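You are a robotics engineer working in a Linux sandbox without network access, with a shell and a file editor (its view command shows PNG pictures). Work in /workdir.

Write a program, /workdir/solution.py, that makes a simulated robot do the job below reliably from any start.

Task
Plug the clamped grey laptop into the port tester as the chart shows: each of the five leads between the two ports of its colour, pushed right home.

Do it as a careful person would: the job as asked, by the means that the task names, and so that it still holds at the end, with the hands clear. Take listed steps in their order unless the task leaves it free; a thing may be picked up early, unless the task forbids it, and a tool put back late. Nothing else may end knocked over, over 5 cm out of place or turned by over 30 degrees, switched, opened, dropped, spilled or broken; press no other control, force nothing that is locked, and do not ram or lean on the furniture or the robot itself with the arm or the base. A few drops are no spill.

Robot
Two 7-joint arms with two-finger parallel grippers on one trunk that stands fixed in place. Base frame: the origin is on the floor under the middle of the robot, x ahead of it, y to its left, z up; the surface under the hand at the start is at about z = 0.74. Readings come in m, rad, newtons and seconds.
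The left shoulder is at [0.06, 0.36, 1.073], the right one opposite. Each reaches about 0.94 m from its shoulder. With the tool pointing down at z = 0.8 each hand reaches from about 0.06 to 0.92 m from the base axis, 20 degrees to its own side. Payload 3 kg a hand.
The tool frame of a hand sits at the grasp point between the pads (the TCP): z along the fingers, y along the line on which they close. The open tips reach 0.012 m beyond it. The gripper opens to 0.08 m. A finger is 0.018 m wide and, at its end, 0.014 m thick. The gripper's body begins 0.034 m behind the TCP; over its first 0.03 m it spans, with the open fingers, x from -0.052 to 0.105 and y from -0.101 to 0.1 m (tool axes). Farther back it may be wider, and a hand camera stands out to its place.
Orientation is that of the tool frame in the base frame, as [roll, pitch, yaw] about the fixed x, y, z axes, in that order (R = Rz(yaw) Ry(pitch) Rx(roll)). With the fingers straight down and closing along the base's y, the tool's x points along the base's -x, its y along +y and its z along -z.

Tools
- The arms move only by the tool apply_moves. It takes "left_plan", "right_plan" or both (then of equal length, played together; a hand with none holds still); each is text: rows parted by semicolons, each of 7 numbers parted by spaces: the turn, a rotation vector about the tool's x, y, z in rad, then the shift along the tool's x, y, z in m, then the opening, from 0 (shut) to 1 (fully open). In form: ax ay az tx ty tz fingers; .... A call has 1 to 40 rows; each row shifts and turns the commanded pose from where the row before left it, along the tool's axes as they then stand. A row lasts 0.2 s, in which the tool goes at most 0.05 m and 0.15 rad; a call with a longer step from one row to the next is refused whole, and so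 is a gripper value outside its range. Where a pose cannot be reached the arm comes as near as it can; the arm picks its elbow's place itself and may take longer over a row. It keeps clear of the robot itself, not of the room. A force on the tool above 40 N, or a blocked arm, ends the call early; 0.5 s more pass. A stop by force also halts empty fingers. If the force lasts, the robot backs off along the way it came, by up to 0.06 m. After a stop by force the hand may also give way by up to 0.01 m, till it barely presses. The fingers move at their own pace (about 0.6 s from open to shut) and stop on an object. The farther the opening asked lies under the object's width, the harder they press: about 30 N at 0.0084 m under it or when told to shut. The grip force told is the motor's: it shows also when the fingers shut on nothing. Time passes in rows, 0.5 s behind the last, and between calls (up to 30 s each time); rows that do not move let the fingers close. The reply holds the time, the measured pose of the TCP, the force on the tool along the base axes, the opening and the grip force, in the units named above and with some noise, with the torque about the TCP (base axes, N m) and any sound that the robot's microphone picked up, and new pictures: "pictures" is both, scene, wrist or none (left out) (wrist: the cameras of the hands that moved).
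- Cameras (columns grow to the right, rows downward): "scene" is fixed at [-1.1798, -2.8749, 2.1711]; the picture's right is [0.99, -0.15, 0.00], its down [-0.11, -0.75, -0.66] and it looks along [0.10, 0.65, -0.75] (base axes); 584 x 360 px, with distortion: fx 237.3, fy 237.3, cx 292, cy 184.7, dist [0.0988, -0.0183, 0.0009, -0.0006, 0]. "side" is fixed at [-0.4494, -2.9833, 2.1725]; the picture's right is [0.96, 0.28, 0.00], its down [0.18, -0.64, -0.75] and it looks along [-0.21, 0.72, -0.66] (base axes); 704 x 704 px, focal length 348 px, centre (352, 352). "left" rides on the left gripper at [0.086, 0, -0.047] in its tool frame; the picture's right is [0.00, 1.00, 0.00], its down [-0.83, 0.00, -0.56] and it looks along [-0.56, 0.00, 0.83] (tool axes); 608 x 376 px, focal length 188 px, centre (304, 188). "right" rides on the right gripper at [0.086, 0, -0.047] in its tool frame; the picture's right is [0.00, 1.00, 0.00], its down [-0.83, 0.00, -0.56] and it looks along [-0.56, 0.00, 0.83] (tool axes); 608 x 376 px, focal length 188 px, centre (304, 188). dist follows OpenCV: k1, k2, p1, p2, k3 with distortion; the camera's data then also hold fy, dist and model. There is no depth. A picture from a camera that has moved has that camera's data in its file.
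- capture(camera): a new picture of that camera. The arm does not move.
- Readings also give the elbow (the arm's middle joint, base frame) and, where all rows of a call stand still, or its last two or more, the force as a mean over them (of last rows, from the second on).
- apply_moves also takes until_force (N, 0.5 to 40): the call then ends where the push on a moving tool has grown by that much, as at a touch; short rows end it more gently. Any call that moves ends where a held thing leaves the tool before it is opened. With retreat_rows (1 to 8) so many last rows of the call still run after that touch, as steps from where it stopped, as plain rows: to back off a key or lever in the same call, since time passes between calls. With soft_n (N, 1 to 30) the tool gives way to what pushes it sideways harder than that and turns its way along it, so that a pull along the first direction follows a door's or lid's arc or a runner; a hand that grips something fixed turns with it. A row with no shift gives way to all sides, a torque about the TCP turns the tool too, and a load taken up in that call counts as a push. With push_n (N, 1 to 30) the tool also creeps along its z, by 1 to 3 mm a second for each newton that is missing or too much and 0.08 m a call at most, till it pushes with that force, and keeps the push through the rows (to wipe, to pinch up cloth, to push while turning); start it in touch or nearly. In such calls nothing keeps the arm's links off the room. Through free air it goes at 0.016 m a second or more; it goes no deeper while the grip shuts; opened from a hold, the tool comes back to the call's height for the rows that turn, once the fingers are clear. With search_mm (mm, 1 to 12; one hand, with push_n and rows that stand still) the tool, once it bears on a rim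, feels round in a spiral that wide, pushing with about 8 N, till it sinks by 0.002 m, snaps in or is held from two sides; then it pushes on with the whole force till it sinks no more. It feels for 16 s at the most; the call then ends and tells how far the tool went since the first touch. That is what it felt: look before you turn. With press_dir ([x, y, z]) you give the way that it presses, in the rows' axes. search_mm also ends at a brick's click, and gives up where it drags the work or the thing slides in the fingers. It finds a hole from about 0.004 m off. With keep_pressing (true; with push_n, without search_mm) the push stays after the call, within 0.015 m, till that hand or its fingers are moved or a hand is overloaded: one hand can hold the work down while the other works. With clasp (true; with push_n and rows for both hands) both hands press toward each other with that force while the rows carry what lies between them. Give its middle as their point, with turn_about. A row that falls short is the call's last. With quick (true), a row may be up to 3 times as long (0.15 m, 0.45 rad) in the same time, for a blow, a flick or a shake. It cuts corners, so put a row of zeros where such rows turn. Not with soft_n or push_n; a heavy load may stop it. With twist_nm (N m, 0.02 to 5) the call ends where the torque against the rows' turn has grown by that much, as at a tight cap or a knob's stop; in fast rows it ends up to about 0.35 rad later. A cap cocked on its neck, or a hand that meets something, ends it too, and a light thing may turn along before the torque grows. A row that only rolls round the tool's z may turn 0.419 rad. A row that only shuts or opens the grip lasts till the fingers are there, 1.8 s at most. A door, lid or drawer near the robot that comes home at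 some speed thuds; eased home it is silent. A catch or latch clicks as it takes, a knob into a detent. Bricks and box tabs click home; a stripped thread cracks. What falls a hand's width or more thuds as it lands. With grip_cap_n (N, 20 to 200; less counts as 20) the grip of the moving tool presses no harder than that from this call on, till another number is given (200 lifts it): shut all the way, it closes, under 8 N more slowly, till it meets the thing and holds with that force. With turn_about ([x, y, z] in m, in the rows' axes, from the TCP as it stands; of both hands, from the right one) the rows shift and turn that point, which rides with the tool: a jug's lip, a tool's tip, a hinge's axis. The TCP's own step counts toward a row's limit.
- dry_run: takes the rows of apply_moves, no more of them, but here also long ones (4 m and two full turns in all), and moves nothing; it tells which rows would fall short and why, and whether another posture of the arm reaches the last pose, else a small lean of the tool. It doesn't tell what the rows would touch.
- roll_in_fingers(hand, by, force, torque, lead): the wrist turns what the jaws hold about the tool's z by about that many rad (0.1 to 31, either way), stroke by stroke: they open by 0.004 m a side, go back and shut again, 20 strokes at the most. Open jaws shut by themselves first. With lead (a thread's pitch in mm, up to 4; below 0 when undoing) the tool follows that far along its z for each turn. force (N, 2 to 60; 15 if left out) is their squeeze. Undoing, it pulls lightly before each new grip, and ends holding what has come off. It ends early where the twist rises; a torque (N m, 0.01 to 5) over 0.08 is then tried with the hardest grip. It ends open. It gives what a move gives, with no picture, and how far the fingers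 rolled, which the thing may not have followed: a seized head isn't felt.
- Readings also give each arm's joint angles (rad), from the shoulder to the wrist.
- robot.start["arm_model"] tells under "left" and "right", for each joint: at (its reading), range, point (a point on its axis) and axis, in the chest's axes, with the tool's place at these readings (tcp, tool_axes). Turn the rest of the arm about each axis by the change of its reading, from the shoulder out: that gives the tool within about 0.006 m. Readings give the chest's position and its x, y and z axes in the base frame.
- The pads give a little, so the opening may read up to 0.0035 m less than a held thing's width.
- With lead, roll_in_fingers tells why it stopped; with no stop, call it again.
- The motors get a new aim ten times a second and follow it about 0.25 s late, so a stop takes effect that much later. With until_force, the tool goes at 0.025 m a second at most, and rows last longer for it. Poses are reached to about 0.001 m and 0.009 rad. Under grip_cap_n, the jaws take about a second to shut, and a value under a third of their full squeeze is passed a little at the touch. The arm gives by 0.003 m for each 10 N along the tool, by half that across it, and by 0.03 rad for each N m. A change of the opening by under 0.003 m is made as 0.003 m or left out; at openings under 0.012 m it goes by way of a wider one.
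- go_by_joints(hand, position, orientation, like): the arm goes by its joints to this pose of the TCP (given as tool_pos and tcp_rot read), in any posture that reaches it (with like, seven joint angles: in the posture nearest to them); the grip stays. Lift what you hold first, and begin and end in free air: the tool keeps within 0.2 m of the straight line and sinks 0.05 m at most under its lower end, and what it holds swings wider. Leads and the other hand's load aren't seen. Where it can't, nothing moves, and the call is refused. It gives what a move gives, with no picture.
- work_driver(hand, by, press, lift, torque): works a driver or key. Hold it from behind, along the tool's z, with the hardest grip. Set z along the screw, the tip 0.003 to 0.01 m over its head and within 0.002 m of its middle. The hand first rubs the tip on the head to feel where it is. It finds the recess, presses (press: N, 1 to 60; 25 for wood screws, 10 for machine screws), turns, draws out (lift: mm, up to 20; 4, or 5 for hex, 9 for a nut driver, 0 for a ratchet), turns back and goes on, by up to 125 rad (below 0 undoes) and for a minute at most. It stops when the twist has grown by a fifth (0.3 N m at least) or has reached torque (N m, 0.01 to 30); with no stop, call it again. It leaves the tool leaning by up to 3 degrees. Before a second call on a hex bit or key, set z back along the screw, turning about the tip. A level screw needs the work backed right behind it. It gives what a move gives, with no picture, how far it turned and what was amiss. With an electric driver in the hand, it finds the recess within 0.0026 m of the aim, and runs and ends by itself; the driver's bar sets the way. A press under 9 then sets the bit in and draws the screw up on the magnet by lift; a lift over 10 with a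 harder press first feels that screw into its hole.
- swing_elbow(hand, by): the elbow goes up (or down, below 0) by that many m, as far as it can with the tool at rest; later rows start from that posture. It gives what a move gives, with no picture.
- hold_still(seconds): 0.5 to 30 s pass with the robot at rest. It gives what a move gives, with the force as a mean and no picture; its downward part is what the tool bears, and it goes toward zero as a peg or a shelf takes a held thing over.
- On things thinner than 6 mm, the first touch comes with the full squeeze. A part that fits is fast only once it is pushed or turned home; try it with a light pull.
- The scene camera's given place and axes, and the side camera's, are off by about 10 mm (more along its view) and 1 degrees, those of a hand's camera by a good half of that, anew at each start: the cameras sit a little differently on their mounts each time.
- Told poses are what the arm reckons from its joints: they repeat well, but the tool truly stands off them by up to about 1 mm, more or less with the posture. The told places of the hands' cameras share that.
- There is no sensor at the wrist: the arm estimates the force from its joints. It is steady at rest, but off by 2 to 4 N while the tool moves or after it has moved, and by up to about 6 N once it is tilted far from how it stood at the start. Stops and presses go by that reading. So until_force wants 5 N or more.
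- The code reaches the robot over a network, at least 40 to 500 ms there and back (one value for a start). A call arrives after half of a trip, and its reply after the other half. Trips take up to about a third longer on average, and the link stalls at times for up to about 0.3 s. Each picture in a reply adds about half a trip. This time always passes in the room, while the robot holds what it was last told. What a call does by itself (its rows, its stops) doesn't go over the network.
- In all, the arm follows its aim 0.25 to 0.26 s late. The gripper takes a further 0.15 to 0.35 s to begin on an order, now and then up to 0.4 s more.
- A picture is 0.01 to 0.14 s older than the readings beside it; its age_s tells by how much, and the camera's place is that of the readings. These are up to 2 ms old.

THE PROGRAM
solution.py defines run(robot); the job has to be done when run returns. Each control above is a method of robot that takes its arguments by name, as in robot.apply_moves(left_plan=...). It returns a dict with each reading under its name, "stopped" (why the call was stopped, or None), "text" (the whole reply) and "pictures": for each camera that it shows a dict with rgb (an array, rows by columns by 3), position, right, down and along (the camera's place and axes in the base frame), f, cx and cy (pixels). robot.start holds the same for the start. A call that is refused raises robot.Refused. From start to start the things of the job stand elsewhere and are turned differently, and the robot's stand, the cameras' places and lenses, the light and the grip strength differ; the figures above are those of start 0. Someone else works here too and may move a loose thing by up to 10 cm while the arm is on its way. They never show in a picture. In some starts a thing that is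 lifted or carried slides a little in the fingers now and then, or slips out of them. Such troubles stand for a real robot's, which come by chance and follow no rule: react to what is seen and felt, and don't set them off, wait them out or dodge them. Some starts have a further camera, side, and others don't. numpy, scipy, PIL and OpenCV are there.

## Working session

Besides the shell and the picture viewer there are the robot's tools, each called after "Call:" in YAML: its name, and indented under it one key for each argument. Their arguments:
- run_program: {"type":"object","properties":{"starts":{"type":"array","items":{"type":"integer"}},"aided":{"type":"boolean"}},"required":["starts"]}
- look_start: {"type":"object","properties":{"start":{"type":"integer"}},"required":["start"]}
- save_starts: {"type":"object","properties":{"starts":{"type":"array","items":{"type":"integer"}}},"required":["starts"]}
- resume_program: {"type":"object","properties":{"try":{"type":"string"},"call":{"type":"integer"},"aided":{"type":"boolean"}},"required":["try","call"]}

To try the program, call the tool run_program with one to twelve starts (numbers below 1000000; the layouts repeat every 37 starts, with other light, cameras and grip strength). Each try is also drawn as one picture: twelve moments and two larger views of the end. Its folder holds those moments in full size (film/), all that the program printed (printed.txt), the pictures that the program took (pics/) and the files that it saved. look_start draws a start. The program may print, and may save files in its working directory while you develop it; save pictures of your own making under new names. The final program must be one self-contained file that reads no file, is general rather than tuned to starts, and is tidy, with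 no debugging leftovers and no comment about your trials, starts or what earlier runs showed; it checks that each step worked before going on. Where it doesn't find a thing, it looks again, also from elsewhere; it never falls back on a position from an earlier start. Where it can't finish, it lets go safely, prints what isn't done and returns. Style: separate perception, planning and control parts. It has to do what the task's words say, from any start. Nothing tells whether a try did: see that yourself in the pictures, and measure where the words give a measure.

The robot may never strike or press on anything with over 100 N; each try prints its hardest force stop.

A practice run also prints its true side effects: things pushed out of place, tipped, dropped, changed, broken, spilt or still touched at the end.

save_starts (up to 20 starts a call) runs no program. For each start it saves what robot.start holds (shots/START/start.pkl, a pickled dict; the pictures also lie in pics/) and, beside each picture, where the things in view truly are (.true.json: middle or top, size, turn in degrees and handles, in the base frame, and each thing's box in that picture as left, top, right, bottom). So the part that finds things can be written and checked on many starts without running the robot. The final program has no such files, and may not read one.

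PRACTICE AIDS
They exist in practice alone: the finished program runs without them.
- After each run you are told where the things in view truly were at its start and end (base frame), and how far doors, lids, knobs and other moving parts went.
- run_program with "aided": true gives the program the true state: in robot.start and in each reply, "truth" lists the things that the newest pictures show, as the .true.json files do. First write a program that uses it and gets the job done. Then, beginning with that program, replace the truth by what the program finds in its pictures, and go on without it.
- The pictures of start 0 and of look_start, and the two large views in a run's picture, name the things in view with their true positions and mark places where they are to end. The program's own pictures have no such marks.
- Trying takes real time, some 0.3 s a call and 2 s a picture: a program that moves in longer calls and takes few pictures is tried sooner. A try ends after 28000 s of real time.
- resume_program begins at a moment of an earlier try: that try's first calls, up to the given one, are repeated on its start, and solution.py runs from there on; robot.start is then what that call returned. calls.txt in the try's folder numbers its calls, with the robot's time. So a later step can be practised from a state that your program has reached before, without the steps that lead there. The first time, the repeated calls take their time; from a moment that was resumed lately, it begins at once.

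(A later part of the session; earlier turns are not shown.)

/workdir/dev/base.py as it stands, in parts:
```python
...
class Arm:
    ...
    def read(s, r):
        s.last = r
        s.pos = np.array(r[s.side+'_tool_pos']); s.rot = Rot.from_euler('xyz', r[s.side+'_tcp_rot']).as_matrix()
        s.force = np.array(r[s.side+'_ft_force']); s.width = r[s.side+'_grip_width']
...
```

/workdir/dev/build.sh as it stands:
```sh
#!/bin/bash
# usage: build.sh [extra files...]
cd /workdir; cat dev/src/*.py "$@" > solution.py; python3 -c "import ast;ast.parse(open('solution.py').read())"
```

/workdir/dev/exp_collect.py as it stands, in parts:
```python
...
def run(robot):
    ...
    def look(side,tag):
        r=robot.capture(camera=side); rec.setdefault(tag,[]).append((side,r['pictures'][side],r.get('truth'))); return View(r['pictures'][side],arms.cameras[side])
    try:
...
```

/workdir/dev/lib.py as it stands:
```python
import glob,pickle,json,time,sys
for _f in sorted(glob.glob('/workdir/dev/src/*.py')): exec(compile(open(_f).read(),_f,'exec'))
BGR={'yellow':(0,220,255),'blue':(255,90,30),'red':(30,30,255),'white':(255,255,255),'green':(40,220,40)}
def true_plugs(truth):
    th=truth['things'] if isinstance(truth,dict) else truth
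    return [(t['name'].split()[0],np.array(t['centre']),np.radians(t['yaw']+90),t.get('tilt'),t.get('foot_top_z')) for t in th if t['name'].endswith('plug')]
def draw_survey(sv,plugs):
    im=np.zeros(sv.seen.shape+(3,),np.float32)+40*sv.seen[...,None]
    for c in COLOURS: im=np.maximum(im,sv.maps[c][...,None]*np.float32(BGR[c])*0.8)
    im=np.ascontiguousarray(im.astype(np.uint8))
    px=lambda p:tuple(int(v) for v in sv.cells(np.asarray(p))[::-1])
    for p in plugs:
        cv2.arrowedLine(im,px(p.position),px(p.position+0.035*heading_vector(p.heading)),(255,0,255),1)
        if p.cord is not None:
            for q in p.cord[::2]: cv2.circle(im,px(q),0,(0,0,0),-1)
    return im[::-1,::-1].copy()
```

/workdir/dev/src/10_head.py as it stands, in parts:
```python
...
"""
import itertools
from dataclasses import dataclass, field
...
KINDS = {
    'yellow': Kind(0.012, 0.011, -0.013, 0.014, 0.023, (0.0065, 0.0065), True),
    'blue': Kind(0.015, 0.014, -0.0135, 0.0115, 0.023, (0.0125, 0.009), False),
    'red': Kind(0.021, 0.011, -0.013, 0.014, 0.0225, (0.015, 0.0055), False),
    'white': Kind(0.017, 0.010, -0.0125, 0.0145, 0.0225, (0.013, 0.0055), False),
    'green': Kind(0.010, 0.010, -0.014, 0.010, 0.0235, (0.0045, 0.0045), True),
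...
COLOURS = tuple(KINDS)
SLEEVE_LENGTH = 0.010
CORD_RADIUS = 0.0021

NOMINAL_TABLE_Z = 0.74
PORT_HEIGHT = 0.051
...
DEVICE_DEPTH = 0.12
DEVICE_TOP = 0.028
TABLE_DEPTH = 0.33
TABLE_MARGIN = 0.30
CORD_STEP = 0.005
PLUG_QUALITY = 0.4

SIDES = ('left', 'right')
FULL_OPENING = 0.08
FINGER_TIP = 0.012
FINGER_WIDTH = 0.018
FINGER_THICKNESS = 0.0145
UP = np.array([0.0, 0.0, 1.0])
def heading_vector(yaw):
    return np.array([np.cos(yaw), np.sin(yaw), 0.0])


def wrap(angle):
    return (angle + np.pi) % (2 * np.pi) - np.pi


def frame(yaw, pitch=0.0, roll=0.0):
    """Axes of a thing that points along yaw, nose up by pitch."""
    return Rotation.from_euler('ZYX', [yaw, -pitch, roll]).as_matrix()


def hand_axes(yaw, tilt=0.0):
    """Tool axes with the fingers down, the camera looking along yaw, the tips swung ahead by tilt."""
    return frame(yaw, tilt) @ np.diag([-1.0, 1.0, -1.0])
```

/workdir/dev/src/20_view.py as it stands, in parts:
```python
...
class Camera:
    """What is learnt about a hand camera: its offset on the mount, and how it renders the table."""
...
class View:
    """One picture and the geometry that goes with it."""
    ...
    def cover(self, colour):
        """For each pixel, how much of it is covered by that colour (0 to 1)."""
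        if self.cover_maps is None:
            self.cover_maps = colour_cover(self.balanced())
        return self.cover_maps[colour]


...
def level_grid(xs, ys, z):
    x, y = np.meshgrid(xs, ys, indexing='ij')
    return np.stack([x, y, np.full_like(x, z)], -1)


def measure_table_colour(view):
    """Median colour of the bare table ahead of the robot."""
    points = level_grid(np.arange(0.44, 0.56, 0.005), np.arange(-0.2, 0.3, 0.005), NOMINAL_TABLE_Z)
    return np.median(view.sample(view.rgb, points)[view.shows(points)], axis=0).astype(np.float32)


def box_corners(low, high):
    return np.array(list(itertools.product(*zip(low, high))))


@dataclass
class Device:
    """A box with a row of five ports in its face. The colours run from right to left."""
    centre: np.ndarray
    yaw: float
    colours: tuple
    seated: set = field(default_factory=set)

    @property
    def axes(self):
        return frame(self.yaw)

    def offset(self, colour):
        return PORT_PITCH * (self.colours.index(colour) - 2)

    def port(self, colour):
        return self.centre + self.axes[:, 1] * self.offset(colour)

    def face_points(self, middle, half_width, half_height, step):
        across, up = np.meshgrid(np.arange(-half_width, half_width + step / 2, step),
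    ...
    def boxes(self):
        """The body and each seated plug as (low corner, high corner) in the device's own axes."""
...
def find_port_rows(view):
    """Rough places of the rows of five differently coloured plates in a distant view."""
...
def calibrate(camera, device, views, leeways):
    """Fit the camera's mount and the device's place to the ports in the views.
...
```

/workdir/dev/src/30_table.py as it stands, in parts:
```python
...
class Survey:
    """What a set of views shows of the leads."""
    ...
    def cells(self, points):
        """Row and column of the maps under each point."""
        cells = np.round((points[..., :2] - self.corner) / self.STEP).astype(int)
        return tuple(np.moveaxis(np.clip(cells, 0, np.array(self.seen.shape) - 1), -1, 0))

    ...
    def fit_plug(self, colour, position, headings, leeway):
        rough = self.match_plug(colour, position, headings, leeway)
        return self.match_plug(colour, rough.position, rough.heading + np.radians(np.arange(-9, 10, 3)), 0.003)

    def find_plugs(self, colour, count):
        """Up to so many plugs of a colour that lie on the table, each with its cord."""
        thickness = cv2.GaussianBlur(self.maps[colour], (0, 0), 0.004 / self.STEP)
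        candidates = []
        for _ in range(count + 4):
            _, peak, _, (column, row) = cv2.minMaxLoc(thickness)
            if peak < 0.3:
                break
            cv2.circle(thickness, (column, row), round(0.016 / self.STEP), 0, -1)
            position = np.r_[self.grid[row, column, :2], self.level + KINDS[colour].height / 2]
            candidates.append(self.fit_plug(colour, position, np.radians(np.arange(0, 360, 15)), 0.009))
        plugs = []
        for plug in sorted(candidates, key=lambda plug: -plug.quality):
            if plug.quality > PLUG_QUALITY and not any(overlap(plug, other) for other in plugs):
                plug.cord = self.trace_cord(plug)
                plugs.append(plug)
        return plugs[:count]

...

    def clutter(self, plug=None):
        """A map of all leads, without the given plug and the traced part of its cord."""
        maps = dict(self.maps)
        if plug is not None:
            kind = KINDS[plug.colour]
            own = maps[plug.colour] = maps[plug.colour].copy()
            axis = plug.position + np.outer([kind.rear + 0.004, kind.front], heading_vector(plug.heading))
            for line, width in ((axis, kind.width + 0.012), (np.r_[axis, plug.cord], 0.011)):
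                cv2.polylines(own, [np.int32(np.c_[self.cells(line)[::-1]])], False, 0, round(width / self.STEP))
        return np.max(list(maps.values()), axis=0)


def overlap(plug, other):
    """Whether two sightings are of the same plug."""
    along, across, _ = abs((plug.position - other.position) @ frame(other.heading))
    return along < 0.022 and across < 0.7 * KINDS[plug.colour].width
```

View /workdir/view/a.png

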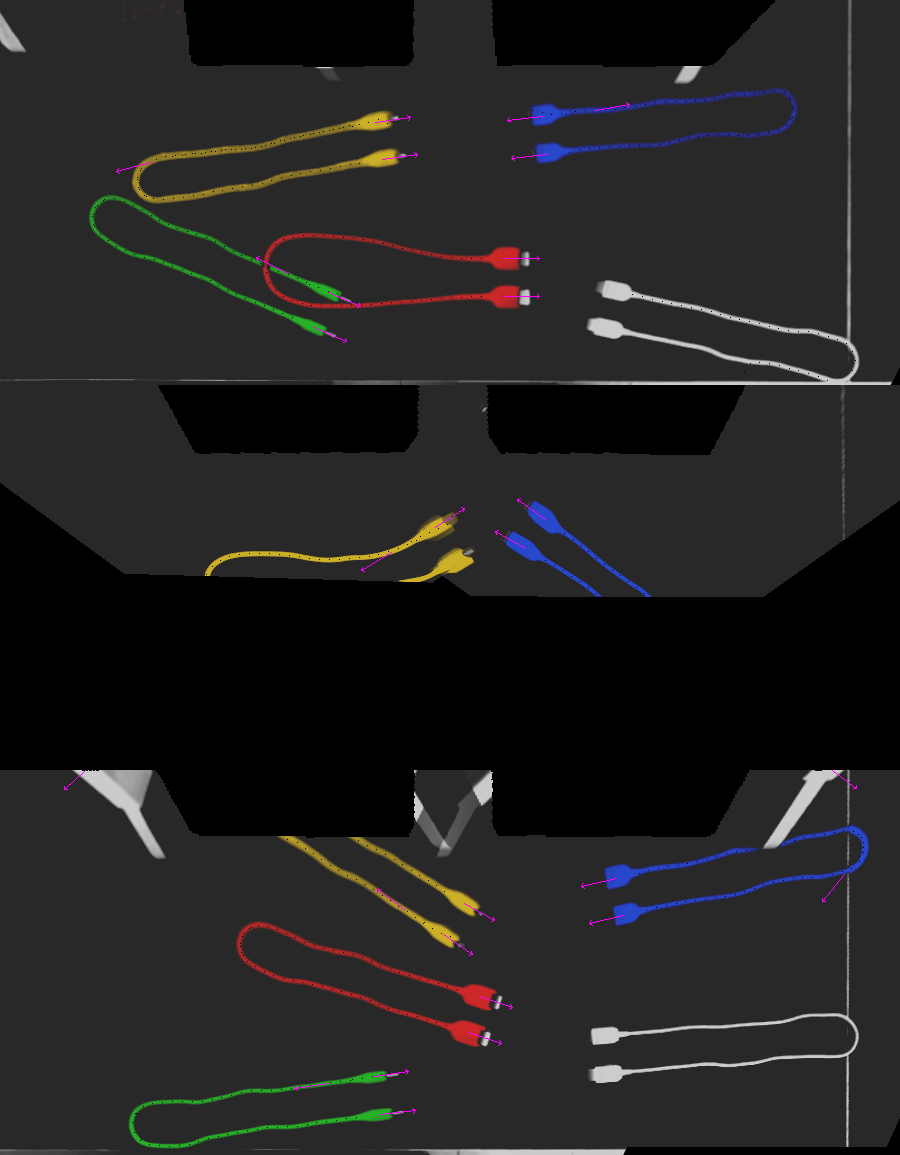

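```bash
cd /workdir && python3 - <<'EOF'
h=open('dev/src/10_head.py').read()
h=h.replace("TABLE_DEPTH = 0.33\n","TABLE_DEPTH = 0.32\n").replace("PLUG_QUALITY = 0.4","PLUG_QUALITY = 0.66")
h=h.replace("CORD_RADIUS = 0.0021\n","CORD_RADIUS = 0.0021\nCORD_LENGTH = 0.47\n")
h=h.replace("FULL_OPENING = 0.08\n","SHOULDERS = {'left': np.array([0.06, 0.36, 1.073]), 'right': np.array([0.06, -0.36, 1.073])}\nFULL_OPENING = 0.08\n")
a=h.index('def hand_axes')
h=h[:a]+'''def box_corners(low, high):
    return np.array(list(itertools.product(*zip(low, high))))


@dataclass(frozen=True)
class Pose:
    """A hand with its fingers down, its camera looking along yaw, its tips swung ahead by tilt."""
    position: np.ndarray
    yaw: float = 0.0
    tilt: float = 0.0

    @property
    def axes(self):
        return frame(self.yaw, self.tilt) @ np.diag([-1.0, 1.0, -1.0])

    def shifted(self, offset):
        return Pose(self.position + offset, self.yaw, self.tilt)

    def at_height(self, z):
        return self.shifted(UP * (z - self.position[2]))


'''
open('dev/src/10_head.py','w').write(h)
s=open('dev/src/20_view.py').read()
s=s.replace('''def box_corners(low, high):
    return np.array(list(itertools.product(*zip(low, high))))


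''','')
open('dev/src/20_view.py','w').write(s)
s=open('dev/src/30_table.py').read()
s=s.replace("range(count + 4)","range(count + 6)")
open('dev/src/30_table.py','w').write(s)
EOF
cat > dev/src/40_plan.py <<'EOF'
# ----------------------------------------------------------------------------------------------
# Planning
# ----------------------------------------------------------------------------------------------


def outline(xs, ys, z):
    """Points along the sides of a rectangle in the tool's axes."""
    along_x, along_y = (np.linspace(low, high, int((high - low) / 0.012) + 2) for low, high in (xs, ys))
    return np.array([(x, y, z) for x in along_x for y in ys] + [(x, y, z) for x in xs for y in along_y])


HAND_POINTS = np.concatenate([
    outline((-0.022, 0.022), (-0.103, 0.103), -0.034),
    box_corners((-0.030, -0.103, -0.075), (0.030, 0.103, -0.075))[::2],
    box_corners((-0.052, -0.016, -0.085), (-0.030, 0.016, -0.040)),
    outline((0.060, 0.115), (-0.025, 0.025), -0.043)])


def finger_corners(opening):
    """The corners of the two fingers in the tool's axes."""
    corners = np.array([(side * FINGER_WIDTH / 2, opening / 2 + out, z) for side in (-1, 1) for out, z in
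                        ((0, FINGER_TIP), (FINGER_THICKNESS, FINGER_TIP), (0, -0.034), (0.028, -0.034))])
    return corners, corners * (1, -1, 1)


def clearance(points, devices):
    """For sets of points of a hand that comes down from above, the least room to a fixed thing."""
    room = np.min([points[..., 1] - min(device.centre[1] for device in devices),
                   max(device.centre[1] for device in devices) - points[..., 1]], axis=0) + TABLE_MARGIN
    for device in devices:
        x, y, z = np.moveaxis((points - device.centre) @ device.axes, -1, 0)
        room = np.minimum(room, DEVICE_DEPTH - 0.01 - x)
        for low, high in device.boxes():
            room = np.minimum(room, np.max([low[0] - x, low[1] - y, y - high[1], z - high[2]], axis=0))
    return room.min(-1)


def reach_cost(side, positions, yaw, tilt):
    """0 where an arm takes these poses with ease, rising to infinity at the end of its range."""
    wrist = positions - 0.21 * Pose(np.zeros(3), yaw, tilt).axes[:, 2] - SHOULDERS[side]
    distance = np.hypot(wrist[..., 0], wrist[..., 1])
    stretch = np.hypot(distance - 0.088, wrist[..., 2])
    twist = (yaw - np.arctan2(wrist[..., 1], wrist[..., 0])) * (1 if side == 'left' else -1)
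    possible = ((stretch < 0.695) & (distance > 0.2) & (twist < np.radians(108))
                & (twist > np.radians(-195)) & (abs(yaw) < np.radians(172)))
    return np.where(possible, np.maximum(stretch - 0.65, 0) * 20, np.inf)


@dataclass
class Grasp:
    """Where a hand comes down on a plug or its cord, and how far it is open then."""
    side: str
    pose: Pose
    opening: float
    width: float
    to_plug: np.ndarray
    backwards: bool
    cost: float


def grasps_at(point, heading, width, slips, survey, clutter, devices):
    """The best ways, for each hand, direction and tilt, to pinch a thing that lies along heading.

    The fingers may come down askew or off-centre: they turn and centre the thing as they shut.
    """
    on_cord = width <= 2 * CORD_RADIUS
    skews = np.radians(np.arange(-60, 61, 12) if on_cord else np.arange(-45, 46, 9))
    slip, aside = (values.ravel() for values in np.meshgrid(slips, np.arange(-0.030, 0.031, 0.005)))
    patch = level_grid(np.arange(-0.010, 0.0101, 0.002), np.arange(-0.058, 0.0581, 0.002), 0.0).reshape(-1, 3)
    best = {}
    for skew, backwards, tilt in itertools.product(skews, (False, True), (0.0, 0.15, 0.3)):
        yaw = wrap(heading + skew + np.pi * backwards)
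        level_axes, axes = frame(yaw), Pose(point, yaw, tilt).axes
        opening = (FINGER_WIDTH * np.tan(abs(skew)) + width / np.cos(skew) + 2 * abs(aside) + 0.009)
        rise = survey.level + FINGER_TIP * np.cos(tilt) + FINGER_WIDTH / 2 * np.sin(tilt) - point[2]
        middles = point + np.outer(slip, heading_vector(heading)) + np.outer(aside, level_axes[:, 1])
        positions = middles + level_axes @ (-rise * np.tan(tilt), 0, rise)
        hand = np.array([np.concatenate([HAND_POINTS, *finger_corners(gap)]) for gap in opening])
        room = clearance(positions[:, None] + hand @ axes.T, devices)
        swept = abs(patch[:, 1]) < opening[:, None] / 2 + FINGER_THICKNESS + 0.002
        litter = (clutter[survey.cells(middles[:, None] + patch @ level_axes.T)] * swept).sum(1) / 8
        cost = (litter + (skew / 0.75) ** 2 + abs(aside) * 20 + tilt + abs(slip - slips[0]) * 80
                + np.maximum(0.012 - room, 0) * 70)
        cost[(room < 0.003) | (opening > FULL_OPENING)] = np.inf
        for side in SIDES:
            total = cost + reach_cost(side, positions, yaw, tilt)
            i, key = total.argmin(), (side, backwards, tilt)
            if total[i] < (best[key].cost if key in best else np.inf):
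                to_plug = np.array([rise * np.tan(tilt) + (slip[i] if backwards else -slip[i]), 0, -rise])
                best[key] = Grasp(side, Pose(positions[i], yaw, tilt), opening[i], width, to_plug,
                                  backwards, float(total[i]))
    return list(best.values())


def holding_pose(grasp, position, heading):
    """The hand's pose that brings what it holds to this place and heading."""
    yaw = heading
    if grasp.backwards:
        yaw += np.pi if grasp.side == 'right' else -np.pi
    return Pose(position - frame(yaw) @ grasp.to_plug, yaw, grasp.pose.tilt)


def port_pose(grasp, device, colour, gap):
    """The hand's pose with the plug's nose this far before its port."""
    middle = device.port(colour) - device.axes[:, 0] * (gap + KINDS[colour].tip)
    return holding_pose(grasp, middle, device.yaw)


def serving_side(device, colour):
    """The arm that is nearer to a port."""
    return min(SIDES, key=lambda side: np.linalg.norm(device.port(colour) - SHOULDERS[side]))


@dataclass
class Step:
    """Take a plug and push it into the device, or, if there is a parking pose, lay it down there."""
    plug: Plug
    device: Device
    grasp: Grasp
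    parking: Pose
    cost: float
    action: str


def destinations(plugs, devices):
    """Pair the loose plugs of one lead with the devices, so that the lead won't cross itself."""
    free = [device for device in devices if plugs[0].colour not in device.seated]
    if len(plugs) < len(free):
        return [(plugs[0], min(free, key=lambda device: abs(device.centre[1] - plugs[0].position[1])))]
    left = np.cross(UP, sum(heading_vector(plug.heading) for plug in plugs) + (0.3, 0, 0))
    return list(zip(sorted(plugs, key=lambda plug: -plug.position @ left), free))


def parking_pose(plug, device, grasp, lag, survey, clutter, devices):
    """Where to lay a plug down, held lag behind its middle, so that it can be taken squarely."""
    taker = serving_side(device, plug.colour)
    anchors = [other.port(plug.colour) - other.axes[:, 0] * 0.05 for other in devices
               if plug.colour in other.seated]
    spots = level_grid(np.arange(survey.corner[0] + max(0.07, lag + 0.025), survey.face - 0.10, 0.01),
                       plug.position[1] + np.arange(-0.3, 0.3, 0.01), plug.position[2]).reshape(-1, 3)
    if not len(spots):
        return None, np.inf
    litter = cv2.GaussianBlur(cv2.blur(clutter + ~survey.seen, (60, 55)), (0, 0), 5)[survey.cells(spots)]
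    base = litter * 25 + np.linalg.norm(spots - plug.position, axis=1) * 3 + abs(spots[:, 1] - device.centre[1])
    for anchor in anchors:
        base[np.linalg.norm(spots - (0.03 + lag, 0, 0) - anchor, axis=1) > CORD_LENGTH - 0.07 - lag] = np.inf
    best = None, np.inf
    for heading in np.radians((0, -15, 15, -30, 30)):
        held = spots - heading_vector(heading) * lag
        pose = holding_pose(grasp, np.zeros(3), heading)
        cost = (base + abs(heading) + reach_cost(grasp.side, held + pose.position, pose.yaw, pose.tilt)
                + 2 * reach_cost(taker, spots, heading, 0.0))
        if cost.min() < best[1]:
            place = pose.shifted(held[cost.argmin()]).at_height(grasp.pose.position[2])
            if clearance(place.position + HAND_POINTS @ place.axes.T, devices) > 0.005:
                best = place, float(cost.min())
    return best


def steps_for(plug, device, survey, devices):
    """All the ways in which work on this plug can go on."""
    kind, clutter = KINDS[plug.colour], survey.clutter(plug)
    steps = []
    grasps = grasps_at(plug.position, plug.heading, kind.width, (-0.001, -0.005, 0.002), survey, clutter, devices)
    for grasp in grasps:
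        if not grasp.backwards:
            pose = port_pose(grasp, device, plug.colour, -0.015)
            cost = grasp.cost + float(reach_cost(grasp.side, pose.position, pose.yaw, pose.tilt))
            steps.append(Step(plug, device, grasp, None, cost, 'insert'))
        parking, cost = parking_pose(plug, device, grasp, 0.0, survey, clutter, devices)
        steps.append(Step(plug, device, grasp, parking, 1.0 + 0.5 * grasp.cost + 0.3 * cost, 'park'))
    for index in range(3, len(plug.cord) - 3, 3):
        lag = SLEEVE_LENGTH - kind.rear + index * CORD_STEP
        if min([step.cost for step in steps], default=np.inf) < 1.0 + 8 * lag:
            break
        run = plug.cord[index - 2] - plug.cord[index + 2]
        point = np.r_[plug.cord[index, :2], survey.level + CORD_RADIUS]
        for grasp in grasps_at(point, np.arctan2(run[1], run[0]), 2 * CORD_RADIUS, (0.0,), survey, clutter, devices):
            parking, cost = parking_pose(plug, device, grasp, lag, survey, clutter, devices)
            steps.append(Step(plug, device, grasp, parking, 2.0 + 8 * lag + 0.5 * grasp.cost + 0.3 * cost, 'drag'))
    return [step for step in steps if np.isfinite(step.cost)]


def choose_step(leads, survey, devices, setbacks):
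    """The next thing to do. Begun leads come first, then those that seated plugs would cover."""
    def urgency(plugs):
        begun = any(plugs[0].colour in device.seated for device in devices)
        return -begun, -max(plug.position[0] for plug in plugs)

    def cost(step):
        return step.cost + setbacks[step.plug.colour, step.action]

    choices = []
    for plugs in sorted(leads, key=urgency):
        steps = [step for plug, device in destinations(plugs, devices)
                 for step in steps_for(plug, device, survey, devices)]
        if steps:
            choices.append(min(steps, key=cost))
            if cost(choices[-1]) < 4.5:
                break
    return min(choices, key=cost, default=None)


EOF
cat > dev/src/60_arm.py <<'EOF'
# ----------------------------------------------------------------------------------------------
# Control
# ----------------------------------------------------------------------------------------------


class Arms:
    """Both arms: turns poses into rows, and keeps the newest readings and the sounds heard."""

    MAX_ROWS = 40

    def __init__(self, robot):
        self.robot = robot
        self.reading = robot.start
        self.cameras = {side: Camera() for side in SIDES}
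        self.opening = {side: self.width(side) for side in SIDES}
        self.sounds = Counter()

    def position(self, side):
        return np.array(self.reading[f'{side}_tool_pos'])

    def axes(self, side):
        return Rotation.from_euler('xyz', self.reading[f'{side}_tcp_rot']).as_matrix()

    def pose(self, side):
        ahead = -self.axes(side)[:, 0]
        return Pose(self.position(side), np.arctan2(ahead[1], ahead[0]), np.arcsin(ahead[2]))

    def width(self, side):
        return self.reading[f'{side}_grip_width']

    def look(self, side):
        fingers = [self.position(side) + corners @ self.axes(side).T
                   for corners in finger_corners(self.width(side))]
        return View(self.robot.capture(camera=side)['pictures'][side], self.cameras[side], fingers)

    def rows_through(self, side, goals, step=0.045, turn=0.13):
        """Rows that lead from the present pose through the goals."""
        rows = []
        start, position, axes = self.pose(side), self.position(side), self.axes(side)
        for goal in goals:
            shift, yaw, tilt = goal.position - start.position, goal.yaw - start.yaw, goal.tilt - start.tilt
            count = int(max(np.linalg.norm(shift) / step, np.hypot(yaw, tilt) / turn)) + 1
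            for share in np.arange(1, count + 1) / count:
                pose = Pose(start.position + share * shift, start.yaw + share * yaw, start.tilt + share * tilt)
                spin = Rotation.from_matrix(axes.T @ pose.axes).as_rotvec()
                spin *= min(1.0, 0.149 / (np.linalg.norm(spin) + 1e-9))
                rows.append([*spin, *axes.T @ (pose.position - position), self.opening[side]])
                position, axes = pose.position, axes @ Rotation.from_rotvec(spin).as_matrix()
            start = goal
        return rows

    def rest_rows(self, side, count):
        return [[0.0] * 6 + [self.opening[side]]] * count

    def play(self, plans, **options):
        """Play rows for one or both hands. Returns whether they ran to their end."""
        length = max(map(len, plans.values()))
        plans = {side: rows + self.rest_rows(side, length - len(rows)) for side, rows in plans.items()}
        for first in range(0, length, self.MAX_ROWS):
            texts = {f'{side}_plan': '; '.join(
                ' '.join(f'{value:.6f}' for value in (*row[:6], min(1.0, row[6] / FULL_OPENING)))
                for row in rows[first:first + self.MAX_ROWS]) for side, rows in plans.items()}
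            self.reading = self.robot.apply_moves(**texts, **options)
            self.sounds.update(sound for sound in ('snap', 'pop') if sound in str(self.reading.get('heard')))
            if self.reading['stopped']:
                return False
        return True

    def move(self, side, *goals, step=0.045, **options):
        return self.play({side: self.rows_through(side, goals, step)}, **options)

    def move_both(self, goals):
        return self.play({side: self.rows_through(side, goals[side]) for side in goals})

    def shift(self, side, offset, **options):
        return self.move(side, self.pose(side).shifted(offset), **options)

    def route(self, side, goal, height):
        """Poses that lead to a goal by way of at least this height."""
        here = self.pose(side)
        ends = [pose.at_height(height) for pose in (here, goal) if pose.position[2] < height - 0.005]
        return [*ends, goal]

    def set_opening(self, side, opening):
        self.opening[side] = opening
        return self.play({side: self.rest_rows(side, 2)})


EOF
cat > dev/src/70_job.py <<'EOF'
def note(*words):
    pass


class Job:
    """The whole job, step by step."""

    MAX_STEPS = 45

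    def __init__(self, robot):
        self.arms = Arms(robot)
        self.devices = []
        self.setbacks = Counter()

    @property
    def middle(self):
        """The point on the table halfway between the two rows of ports."""
        return np.mean([device.centre for device in self.devices], axis=0) - UP * PORT_HEIGHT

    @property
    def travel_height(self):
        return self.middle[2] + 0.115

    def find_devices(self):
        arms = self.arms
        for x, z in ((0.42, 0.98), (0.50, 0.95), (0.36, 0.95)):
            arms.move_both({'left': [Pose(np.array([x, 0.22, z]), 0.0, 0.3)],
                            'right': [Pose(np.array([x, -0.16, z]), 0.0, 0.3)]})
            found = []
            for side in SIDES:
                view = arms.look(side)
                arms.cameras[side].table_rgb = measure_table_colour(view)
                found.append(find_port_rows(view))
            if all(len(rows) == 2 for rows in found):
                self.devices = [found[0][0], found[1][1]]
                if self.calibrate_cameras():
                    return True
        return False

    def calibrate_cameras(self):
        arms, views, agreeing = self.arms, {side: [] for side in SIDES}, {}
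        poses = [Pose(np.array([-0.10, 0.0, 0.09]), 0.0, 0.4), Pose(np.array([-0.07, -0.04, 0.07]), 0.5, 0.35),
                 Pose(np.array([-0.06, 0.0, 0.06]), 0.0, 0.0), Pose(np.array([-0.07, 0.04, 0.07]), -0.5, 0.35),
                 Pose(np.array([-0.06, 0.0, 0.05]), 0.0, 0.45)]
        for pose in poses:
            arms.move_both({side: [pose.shifted(device.centre + (0, outward, 0))]
                            for side, device, outward in zip(SIDES, self.devices, (0.015, -0.015))})
            for side, device in zip(SIDES, self.devices):
                views[side].append(arms.look(side))
                if pose is poses[0] and calibrate(arms.cameras[side], device, views[side], (0.03, 0.004)) < 2:
                    return False
        for side, device in zip(SIDES, self.devices):
            agreeing[side] = calibrate(arms.cameras[side], device, views[side], (0.015, 0.004, 0.002))
            note('calibrated', side, agreeing[side], device.centre, device.yaw, arms.cameras[side].mount)
        return min(agreeing.values()) >= 10

    def survey(self):
        """Look over the table with both hands."""
        arms = self.arms
        goals = {}
        for side, y in zip(SIDES, (0.16, -0.16)):
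            arms.opening[side] = FULL_OPENING
            goals[side] = arms.route(side, Pose(self.middle + (-0.13, y, 0.16), 0.0, -0.3), self.travel_height)
        arms.move_both(goals)
        return Survey([arms.look(side) for side in SIDES], self.devices)

    def resting_pose(self, side):
        return Pose(np.array([max(0.36, self.middle[0] - 0.3), 0.33 if side == 'left' else -0.36,
                              self.middle[2] + 0.28]))

    def pick(self, step):
        """Take hold of the plug or its cord. Returns whether the hand holds it."""
        arms, grasp, plug = self.arms, step.grasp, step.plug
        side = grasp.side
        idle, = set(SIDES) - {side}
        arms.opening[side] = grasp.opening
        hover = grasp.pose.shifted(UP * 0.06)
        arms.move_both({side: arms.route(side, hover, self.travel_height), idle: [self.resting_pose(idle)]})
        if np.linalg.norm(arms.position(side) - hover.position) > 0.006:
            note('hover not reached', arms.position(side) - hover.position, arms.reading['stopped'])
            return False
        close_up = Survey([arms.look(side)], self.devices)
        seen = close_up.fit_plug(plug.colour, plug.position, plug.heading + np.radians([-15, 0, 15]), 0.008)
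        note('close up', seen.quality, (seen.position - plug.position) * 1000, wrap(seen.heading - plug.heading))
        pose = grasp.pose
        if step.action != 'drag':
            if seen.quality < PLUG_QUALITY or np.linalg.norm(seen.position - plug.position) > 0.006:
                return False
            pose = pose.shifted(seen.position - plug.position)
        arms.move(side, pose.shifted(UP * 0.022), step=0.02)
        arms.move(side, pose.shifted(UP * -0.004), step=0.003, until_force=6)
        height = arms.position(side)[2] - pose.position[2]
        note('touch', (arms.position(side) - pose.position) * 1000, arms.reading['stopped'])
        if height > 0.006:
            return False
        arms.move(side, pose.at_height(arms.position(side)[2] + 0.0007))
        arms.set_opening(side, 0.0)
        grasp.to_plug[2] -= arms.position(side)[2] - pose.position[2]
        note('grip', arms.width(side), (arms.position(side) - pose.position) * 1000)
        return -0.0035 < arms.width(side) - grasp.width < 0.002

    def let_go(self, side):
        """Open a little and rise."""
        arms = self.arms
        arms.set_opening(side, min(FULL_OPENING, arms.width(side) + 0.009))
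        arms.move(side, arms.pose(side).at_height(self.travel_height), step=0.02)

    def park(self, step):
        arms, side = self.arms, step.grasp.side
        lift = 0.02 if step.action == 'drag' else 0.035
        here = arms.pose(side)
        away = here.shifted(UP * lift + (min(0.0, self.middle[0] - 0.115 - here.position[0]), 0, 0))
        arms.move(side, here.shifted(UP * lift), away, step.parking.shifted(UP * lift),
                  step.parking.shifted(UP * 0.01), step=0.02)
        arms.move(side, step.parking.shifted(UP * -0.002), step=0.003, until_force=6)
        return True

    def insert(self, step):
        arms, grasp, device, colour = self.arms, step.grasp, step.device, step.plug.colour
        side, kind = grasp.side, KINDS[colour]
        arms.look(side)
        ready = port_pose(grasp, device, colour, 0.025)
        height = self.middle[2] + 0.09
        arms.move(side, *arms.route(side, ready, height), step=0.025)
        note('carried', arms.width(side), arms.reading['stopped'])
        if arms.width(side) < grasp.width - 0.0035:
            return False
        arms.look(side)
        for aside, up in ((0, 0), (0, 2.5), (0, -2.5), (2.5, 0), (-2.5, 0), (0, 5), (0, -5)):
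            offset = device.axes @ (0, aside, up) / 1000
            start = port_pose(grasp, device, colour, 0.004).shifted(offset)
            arms.move(side, start, step=0.01)
            arms.move(side, start)
            snaps = arms.sounds['snap']
            home = port_pose(grasp, device, colour, kind.front - kind.tip).shifted(offset)
            arms.move(side, home.shifted(device.axes[:, 0] * 0.014), step=0.002, until_force=28)
            note('push', aside, up, (arms.position(side) - home.position) @ device.axes * 1000,
                 arms.reading.get('heard'), arms.width(side), arms.reading['stopped'])
            if arms.sounds['snap'] > snaps:
                device.seated.add(colour)
                return True
        arms.move(side, ready, step=0.01)
        arms.move(side, ready.shifted((-0.08, 0, 0)), ready.shifted((-0.08, 0, 0.004 - PORT_HEIGHT + kind.height / 2)), step=0.02)
        return False

    def missing(self):
        return [(colour, device) for colour in COLOURS for device in self.devices if colour not in device.seated]

    def work(self):
        for _ in range(self.MAX_STEPS):
            wanted = Counter(colour for colour, _ in self.missing())
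            if not wanted:
                return
            survey = self.survey()
            leads = [plugs for colour, count in wanted.items() if (plugs := survey.find_plugs(colour, count))]
            step = choose_step(leads, survey, self.devices, self.setbacks)
            note('step', survey, leads, step)
            if step is None:
                return
            done = self.pick(step) and (self.insert(step) if step.action == 'insert' else self.park(step))
            self.let_go(step.grasp.side)
            self.setbacks[step.plug.colour, step.action] += 0.0 if done and step.action == 'insert' else 0.3 if done else 0.7
            note('done', done, dict(self.arms.sounds))


def run(robot):
    job = Job(robot)
    if not job.find_devices():
        print('Not done: the ports were not found.')
        return
    job.work()
    job.survey()
    print('Not done:', [colour for colour, _ in job.missing()]) if job.missing() else print('Done.')
EOF
sed -i 's/^import itertools$/import itertools\nfrom collections import Counter/' dev/src/10_head.py
cat > dev/debug.py <<'EOF'


import pickle, time, traceback
_LOG = open('log.txt', 'w'); _REC = []; _STATE = {}
_BGR = {'yellow': (0, 220, 255), 'blue': (255, 90, 30), 'red': (30, 30, 255), 'white': (255, 255, 255), 'green': (40, 220, 40)}
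def _fmt(w):
    if isinstance(w, np.ndarray): return '[' + ' '.join('%.4g' % round(float(v), 4 if abs(w).max() < 1.0 else 1) for v in w.ravel()) + ']'
    if isinstance(w, float): return '%.4g' % w
    return str(w)[:70]
def _draw(sv, leads, step):
    im = np.zeros(sv.seen.shape + (3,), np.float32) + 40 * sv.seen[..., None]
    for c in COLOURS: im = np.maximum(im, sv.maps[c][..., None] * np.float32(_BGR[c]) * 0.85)
    im = np.ascontiguousarray(im.astype(np.uint8))
    px = lambda p: tuple(int(v) for v in sv.cells(np.asarray(p))[::-1])
    for p in sum(leads, []):
        cv2.arrowedLine(im, px(p.position), px(p.position + 0.035 * heading_vector(p.heading)), (255, 0, 255), 1)
    if step:
        g = step.grasp
        for pose, col in ((g.pose, (255, 255, 0)), (step.parking, (0, 140, 255))):
            if pose is None: continue
            for f in finger_corners(g.opening):
                pts = pose.position + f[f[:, 2] > 0] @ pose.axes.T
                cv2.polylines(im, [cv2.convexHull(np.int32([px(q) for q in pts]))], True, col, 1)
            pts = pose.position + box_corners((-.022, -.103, -.034), (.022, .103, -.034)) @ pose.axes.T
            cv2.polylines(im, [cv2.convexHull(np.int32([px(q) for q in pts]))], True, col, 1)
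    return im[::-1, ::-1].copy()
def note(*words):
    job = _STATE['job']; t = job.arms.reading['t']
    if words[0] == 'step':
        _, sv, leads, step = words; n = _STATE['n'] = _STATE.get('n', 0) + 1
        im = _draw(sv, leads, step)
        words = ['STEP', n, 'pic', len(_REC), ' '.join('%s%.2f' % (p.colour[0], p.quality) for p in sum(leads, []))]
        if step:
            g = step.grasp; p = step.plug
            words += ['\n    ', step.action, p.colour, 'LT'[step.device is job.devices[1]], g.side, 'at', (p.position - job.middle)[:2].round(3), 'head', round(np.degrees(p.heading)),
                      'yaw', round(np.degrees(g.pose.yaw)), 'tilt', g.pose.tilt, 'open', round(g.opening, 3), 'cost', round(g.cost, 2), round(step.cost, 2)]
            cv2.putText(im, '%d %s %s %s' % (n, step.action, p.colour, g.side), (5, 20), 0, 0.7, (255, 255, 255), 2)
        cv2.imwrite('map%02d.png' % n, im)
    print('%6.1f' % t, *map(_fmt, words), file=_LOG, flush=True)
_look = Arms.look
def _look2(self, side):
    real = self.robot
    class Spy:
        def capture(_, **k):
            r = real.capture(**k); _STATE['last'] = r; return r
    self.robot = Spy()
    try: v = _look(self, side)
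    finally: self.robot = real
    r = _STATE['last']; job = _STATE['job']
    pic = dict(r['pictures'][side]); name = 'v%03d.png' % len(_REC)
    cv2.imwrite(name, np.asarray(pic.pop('rgb'))[..., ::-1])
    _REC.append(dict(side=side, pic=pic, file=name, truth=r.get('truth'), pos=self.position(side), axes=self.axes(side), width=self.width(side),
                     caller=traceback.extract_stack()[-2].name, t=self.reading['t'], step=_STATE.get('n', 0), seated=[set(d.seated) for d in job.devices]))
    return v
Arms.look = _look2
_init = Job.__init__
def _init2(self, robot):
    _init(self, robot); _STATE['job'] = self
Job.__init__ = _init2
_run = run
def run(robot):
    try: _run(robot)
    except Exception:
        traceback.print_exc(file=_LOG); print(traceback.format_exc()[-600:])
    finally:
        job = _STATE['job']; _LOG.flush()
        pickle.dump(dict(views=_REC, devices=[(d.centre, d.yaw, d.colours) for d in job.devices],
                         cameras={s: (c.mount, c.table_rgb) for s, c in job.arms.cameras.items()}), open('rec.pkl', 'wb'))
EOF
cat > dev/t_plan.py <<'EOF'
exec(open('/workdir/dev/lib.py').read())
for st in (0,6):
    rec=pickle.load(open(f'runs/009_start{st}/rec.pkl','rb')); cams={};dev={}
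    for s in SIDES:
        cam=cams[s]=Camera(); v=View([p for a,p,t in rec['first'] if a==s][0],cam); cam.table_rgb=measure_table_colour(v)
        rows=find_port_rows(v); d=dev[s]=rows[0 if s=='left' else -1]
        vs=[View(p,cam) for a,p,t in rec['cal'] if a==s]
        n=calibrate(cam,d,vs[:1],(0.03,0.004)); n=calibrate(cam,d,vs,(0.015,0.004,0.002))
    devs=list(dev.values())
    sv=Survey([View(p,cams[a]) for a,p,t in rec['survey2']],devs)
    for c in COLOURS:
        plugs=sv.find_plugs(c,2)
        if not plugs: print(c,'none'); continue
        for p,d in destinations(plugs,devs):
            t0=time.time(); steps=steps_for(p,d,sv,devs); b={}
            for s in sorted(steps,key=lambda s:-s.cost): b[s.action]=s
            print(st,c,'LT'[d is devs[1]],round(sv.face-p.position[0],3),round(np.degrees(p.heading)),'%.1fs'%(time.time()-t0),[(a,s.grasp.side[0],round(np.degrees(s.grasp.pose.yaw)),round(float(s.grasp.opening),3),round(s.cost,1)) for a,s in b.items()])
EOF
python3 dev/t_plan.py
```

```text
0 yellow L 0.062 -81 1.2s [('drag', 'l', -30, 0.035, 3.3), ('insert', 'l', -36, 0.074, 3.1), ('park', 'r', -36, 0.074, 2.7)]
0 yellow T 0.099 -81 0.2s [('park', 'l', -81, 0.061, 1.3), ('insert', 'r', -72, 0.054, 0.7)]
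0 blue L 0.094 96 0.3s [('drag', 'r', 97, 0.073, 2.7), ('park', 'r', 96, 0.074, 1.4), ('insert', 'l', 60, 0.071, 1.9)]
0 blue T 0.056 96 0.7s [('drag', 'r', -24, 0.049, 3.8), ('park', 'r', -39, 0.048, 2.6)]
0 red L 0.198 -90 0.7s [('insert', 'l', -126, 0.058, 1.8), ('drag', 'l', -92, 0.013, 2.4), ('park', 'l', -126, 0.058, 2.0)]
0 red T 0.236 -90 0.9s [('drag', 'l', -88, 0.013, 2.4), ('park', 'r', -63, 0.042, 2.2), ('insert', 'r', -63, 0.042, 2.2)]
0 white L 0.268 78 0.2s [('park', 'r', 78, 0.026, 1.6), ('insert', 'r', 78, 0.026, 1.2)]
0 white T 0.231 78 0.2s [('park', 'r', 78, 0.026, 1.4), ('insert', 'r', 78, 0.026, 0.7)]
0 green L 0.232 -114 1.2s [('drag', 'l', -101, 0.017, 2.9), ('insert', 'l', -105, 0.022, 3.2), ('park', 'l', -105, 0.022, 2.7)]
0 green T 0.267 -114 1.0s [('drag', 'l', -99, 0.017, 2.8), ('park', 'l', -114, 0.019, 2.4)]
6 yellow L 0.073 -120 0.1s [('park', 'l', -93, 0.042, 1.8), ('insert', 'l', -93, 0.042, 1.3)]
6 yellow T 0.104 -123 0.1s [('park', 'l', -123, 0.021, 1.2), ('insert', 'l', -123, 0.021, 0.5)]
6 blue L 0.085 102 0.5s [('drag', 'r', -52, 0.072, 3.2), ('insert', 'l', 57, 0.078, 2.6), ('park', 'r', 102, 0.074, 1.7)]
6 blue T 0.048 102 0.5s [('drag', 'r', 92, 0.017, 3.5)]
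6 red L 0.166 -108 0.8s [('drag', 'l', -108, 0.013, 2.4), ('park', 'l', -144, 0.058, 2.1), ('insert', 'l', -144, 0.058, 2.1)]
6 red T 0.202 -108 0.7s [('drag', 'l', -108, 0.013, 2.4), ('park', 'r', -63, 0.067, 2.1), ('insert', 'r', -63, 0.067, 2.3)]
6 white L 0.243 96 0.1s [('park', 'r', 96, 0.026, 1.1), ('insert', 'l', 51, 0.051, 1.4)]
6 white T 0.205 96 0.1s [('insert', 'r', 96, 0.026, 0.3), ('park', 'r', 96, 0.026, 1.0)]
6 green L 0.246 -81 0.1s [('park', 'l', -81, 0.019, 1.2), ('insert', 'l', -81, 0.019, 0.2)]
6 green T 0.284 -84 0.1s [('park', 'l', -84, 0.019, 1.2), ('insert', 'l', -84, 0.019, 1.3)]
```

```bash
cd /workdir && python3 - <<'EOF'
s=open('dev/src/30_table.py').read()
a=s.index('    def clutter'); b=s.index('def overlap')
s=s[:a]+'''    def clutter(self, plug):
        """A map of all leads, without the given plug and the traced part of its cord."""
        kind = KINDS[plug.colour]
        maps = {colour: cover.copy() for colour, cover in self.maps.items()}
        rear, front, tip = plug.position + np.outer([kind.rear + 0.004, kind.front, kind.tip],
                                                    heading_vector(plug.heading))
        for colour, line, width in ((plug.colour, [rear, front], kind.width + 0.012),
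                                    (plug.colour, [rear, *plug.cord], 0.011),
                                    ('white', [front, tip], kind.hole[0] + 0.008)):
            cv2.polylines(maps[colour], [np.int32(np.c_[self.cells(np.array(line))[::-1]])], False, 0,
                          round(width / self.STEP))
        return np.max(list(maps.values()), axis=0)


'''+s[b:]
open('dev/src/30_table.py','w').write(s)
EOF
python3 dev/t_plan.py | grep -E 'red|white'; dev/build.sh dev/debug.py
```

```text
0 red L 0.198 -90 0.6s [('drag', 'l', -92, 0.013, 2.4), ('insert', 'l', -135, 0.067, 1.8), ('park', 'l', -135, 0.067, 2.0)]
0 red T 0.236 -90 1.0s [('drag', 'l', -88, 0.013, 2.4), ('park', 'r', -45, 0.057, 2.2), ('insert', 'r', -45, 0.057, 2.2)]
0 white L 0.268 78 0.1s [('park', 'r', 78, 0.026, 1.6), ('insert', 'r', 78, 0.026, 1.2)]
0 white T 0.231 78 0.1s [('park', 'r', 78, 0.026, 1.4), ('insert', 'r', 78, 0.026, 0.7)]
6 red L 0.166 -108 0.7s [('drag', 'l', -108, 0.013, 2.4), ('park', 'l', -153, 0.067, 2.0), ('insert', 'l', -153, 0.067, 1.9)]
6 red T 0.202 -108 0.6s [('drag', 'l', -108, 0.013, 2.4), ('insert', 'r', -63, 0.067, 1.9), ('park', 'l', -153, 0.057, 1.8)]
6 white L 0.243 96 0.2s [('park', 'r', 96, 0.026, 1.1), ('insert', 'l', 51, 0.051, 1.4)]
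6 white T 0.205 96 0.2s [('insert', 'r', 96, 0.026, 0.3), ('park', 'r', 96, 0.026, 1.0)]
```

Call:
run_program:
  starts: [0]
  aided: true

```text
start 0: the program ran to its end; ended at 479 s after 257 calls; force stops 1, the hardest at 40 N; side effects: none; picture: runs/010_start0/film.png
truly, at the start (base frame, m): yellow power lead middle [0.622, 0.183, 0.743]; yellow power plug middle [0.666, 0.049, 0.745], turned -170.0 degrees; yellow power plug middle [0.628, 0.042, 0.745], turned -170.0 degrees; blue network lead middle [0.669, -0.258, 0.743]; blue network plug middle [0.671, -0.115, 0.747], turned 7.0 degrees; blue network plug middle [0.633, -0.12, 0.747], turned 7.0 degrees; red screen lead middle [0.514, 0.058, 0.743]; red screen plug middle [0.529, -0.08, 0.745], turned -180.0 degrees; red screen plug middle [0.491, -0.08, 0.745], turned -180.0 degrees; white data lead middle [0.449, -0.322, 0.743]; white data plug middle [0.498, -0.19, 0.745], turned -12.0 degrees; white data plug middle [0.461, -0.182, 0.745], turned -12.0 degrees; green sound lead middle [0.533, 0.234, 0.742]; green sound plug middle [0.495, 0.096, 0.745], turned 157.0 degrees; green sound plug middle [0.46, 0.111, 0.745], turned 157.0 degrees
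truly, at the end (base frame, m): yellow power lead middle [0.614, 0.037, 0.767]; yellow power plug middle [0.713, 0.21, 0.791], turned -89.0 degrees; yellow power plug middle [0.714, -0.138, 0.792], turned -91.0 degrees; blue network lead middle [0.597, 0.037, 0.761]; blue network plug middle [0.717, -0.096, 0.792], turned -90.0 degrees; blue network plug middle [0.716, 0.168, 0.792], turned -90.0 degrees; red screen lead middle [0.634, -0.066, 0.772]; red screen plug middle [0.714, -0.263, 0.792], turned -90.0 degrees; red screen plug middle [0.713, 0.126, 0.792], turned -90.0 degrees; white data lead middle [0.594, -0.05, 0.766]; white data plug middle [0.713, -0.179, 0.792], turned -90.0 degrees; white data plug middle [0.713, 0.084, 0.792], turned -90.0 degrees; green sound lead middle [0.597, -0.085, 0.768]; green sound plug middle [0.717, 0.042, 0.792], turned -90.0 degrees; green sound plug middle [0.717, -0.222, 0.792], turned -90.0 degrees; port test chart middle [0.947, -0.225, 0.873], turned -90.0 degrees
Done.
```

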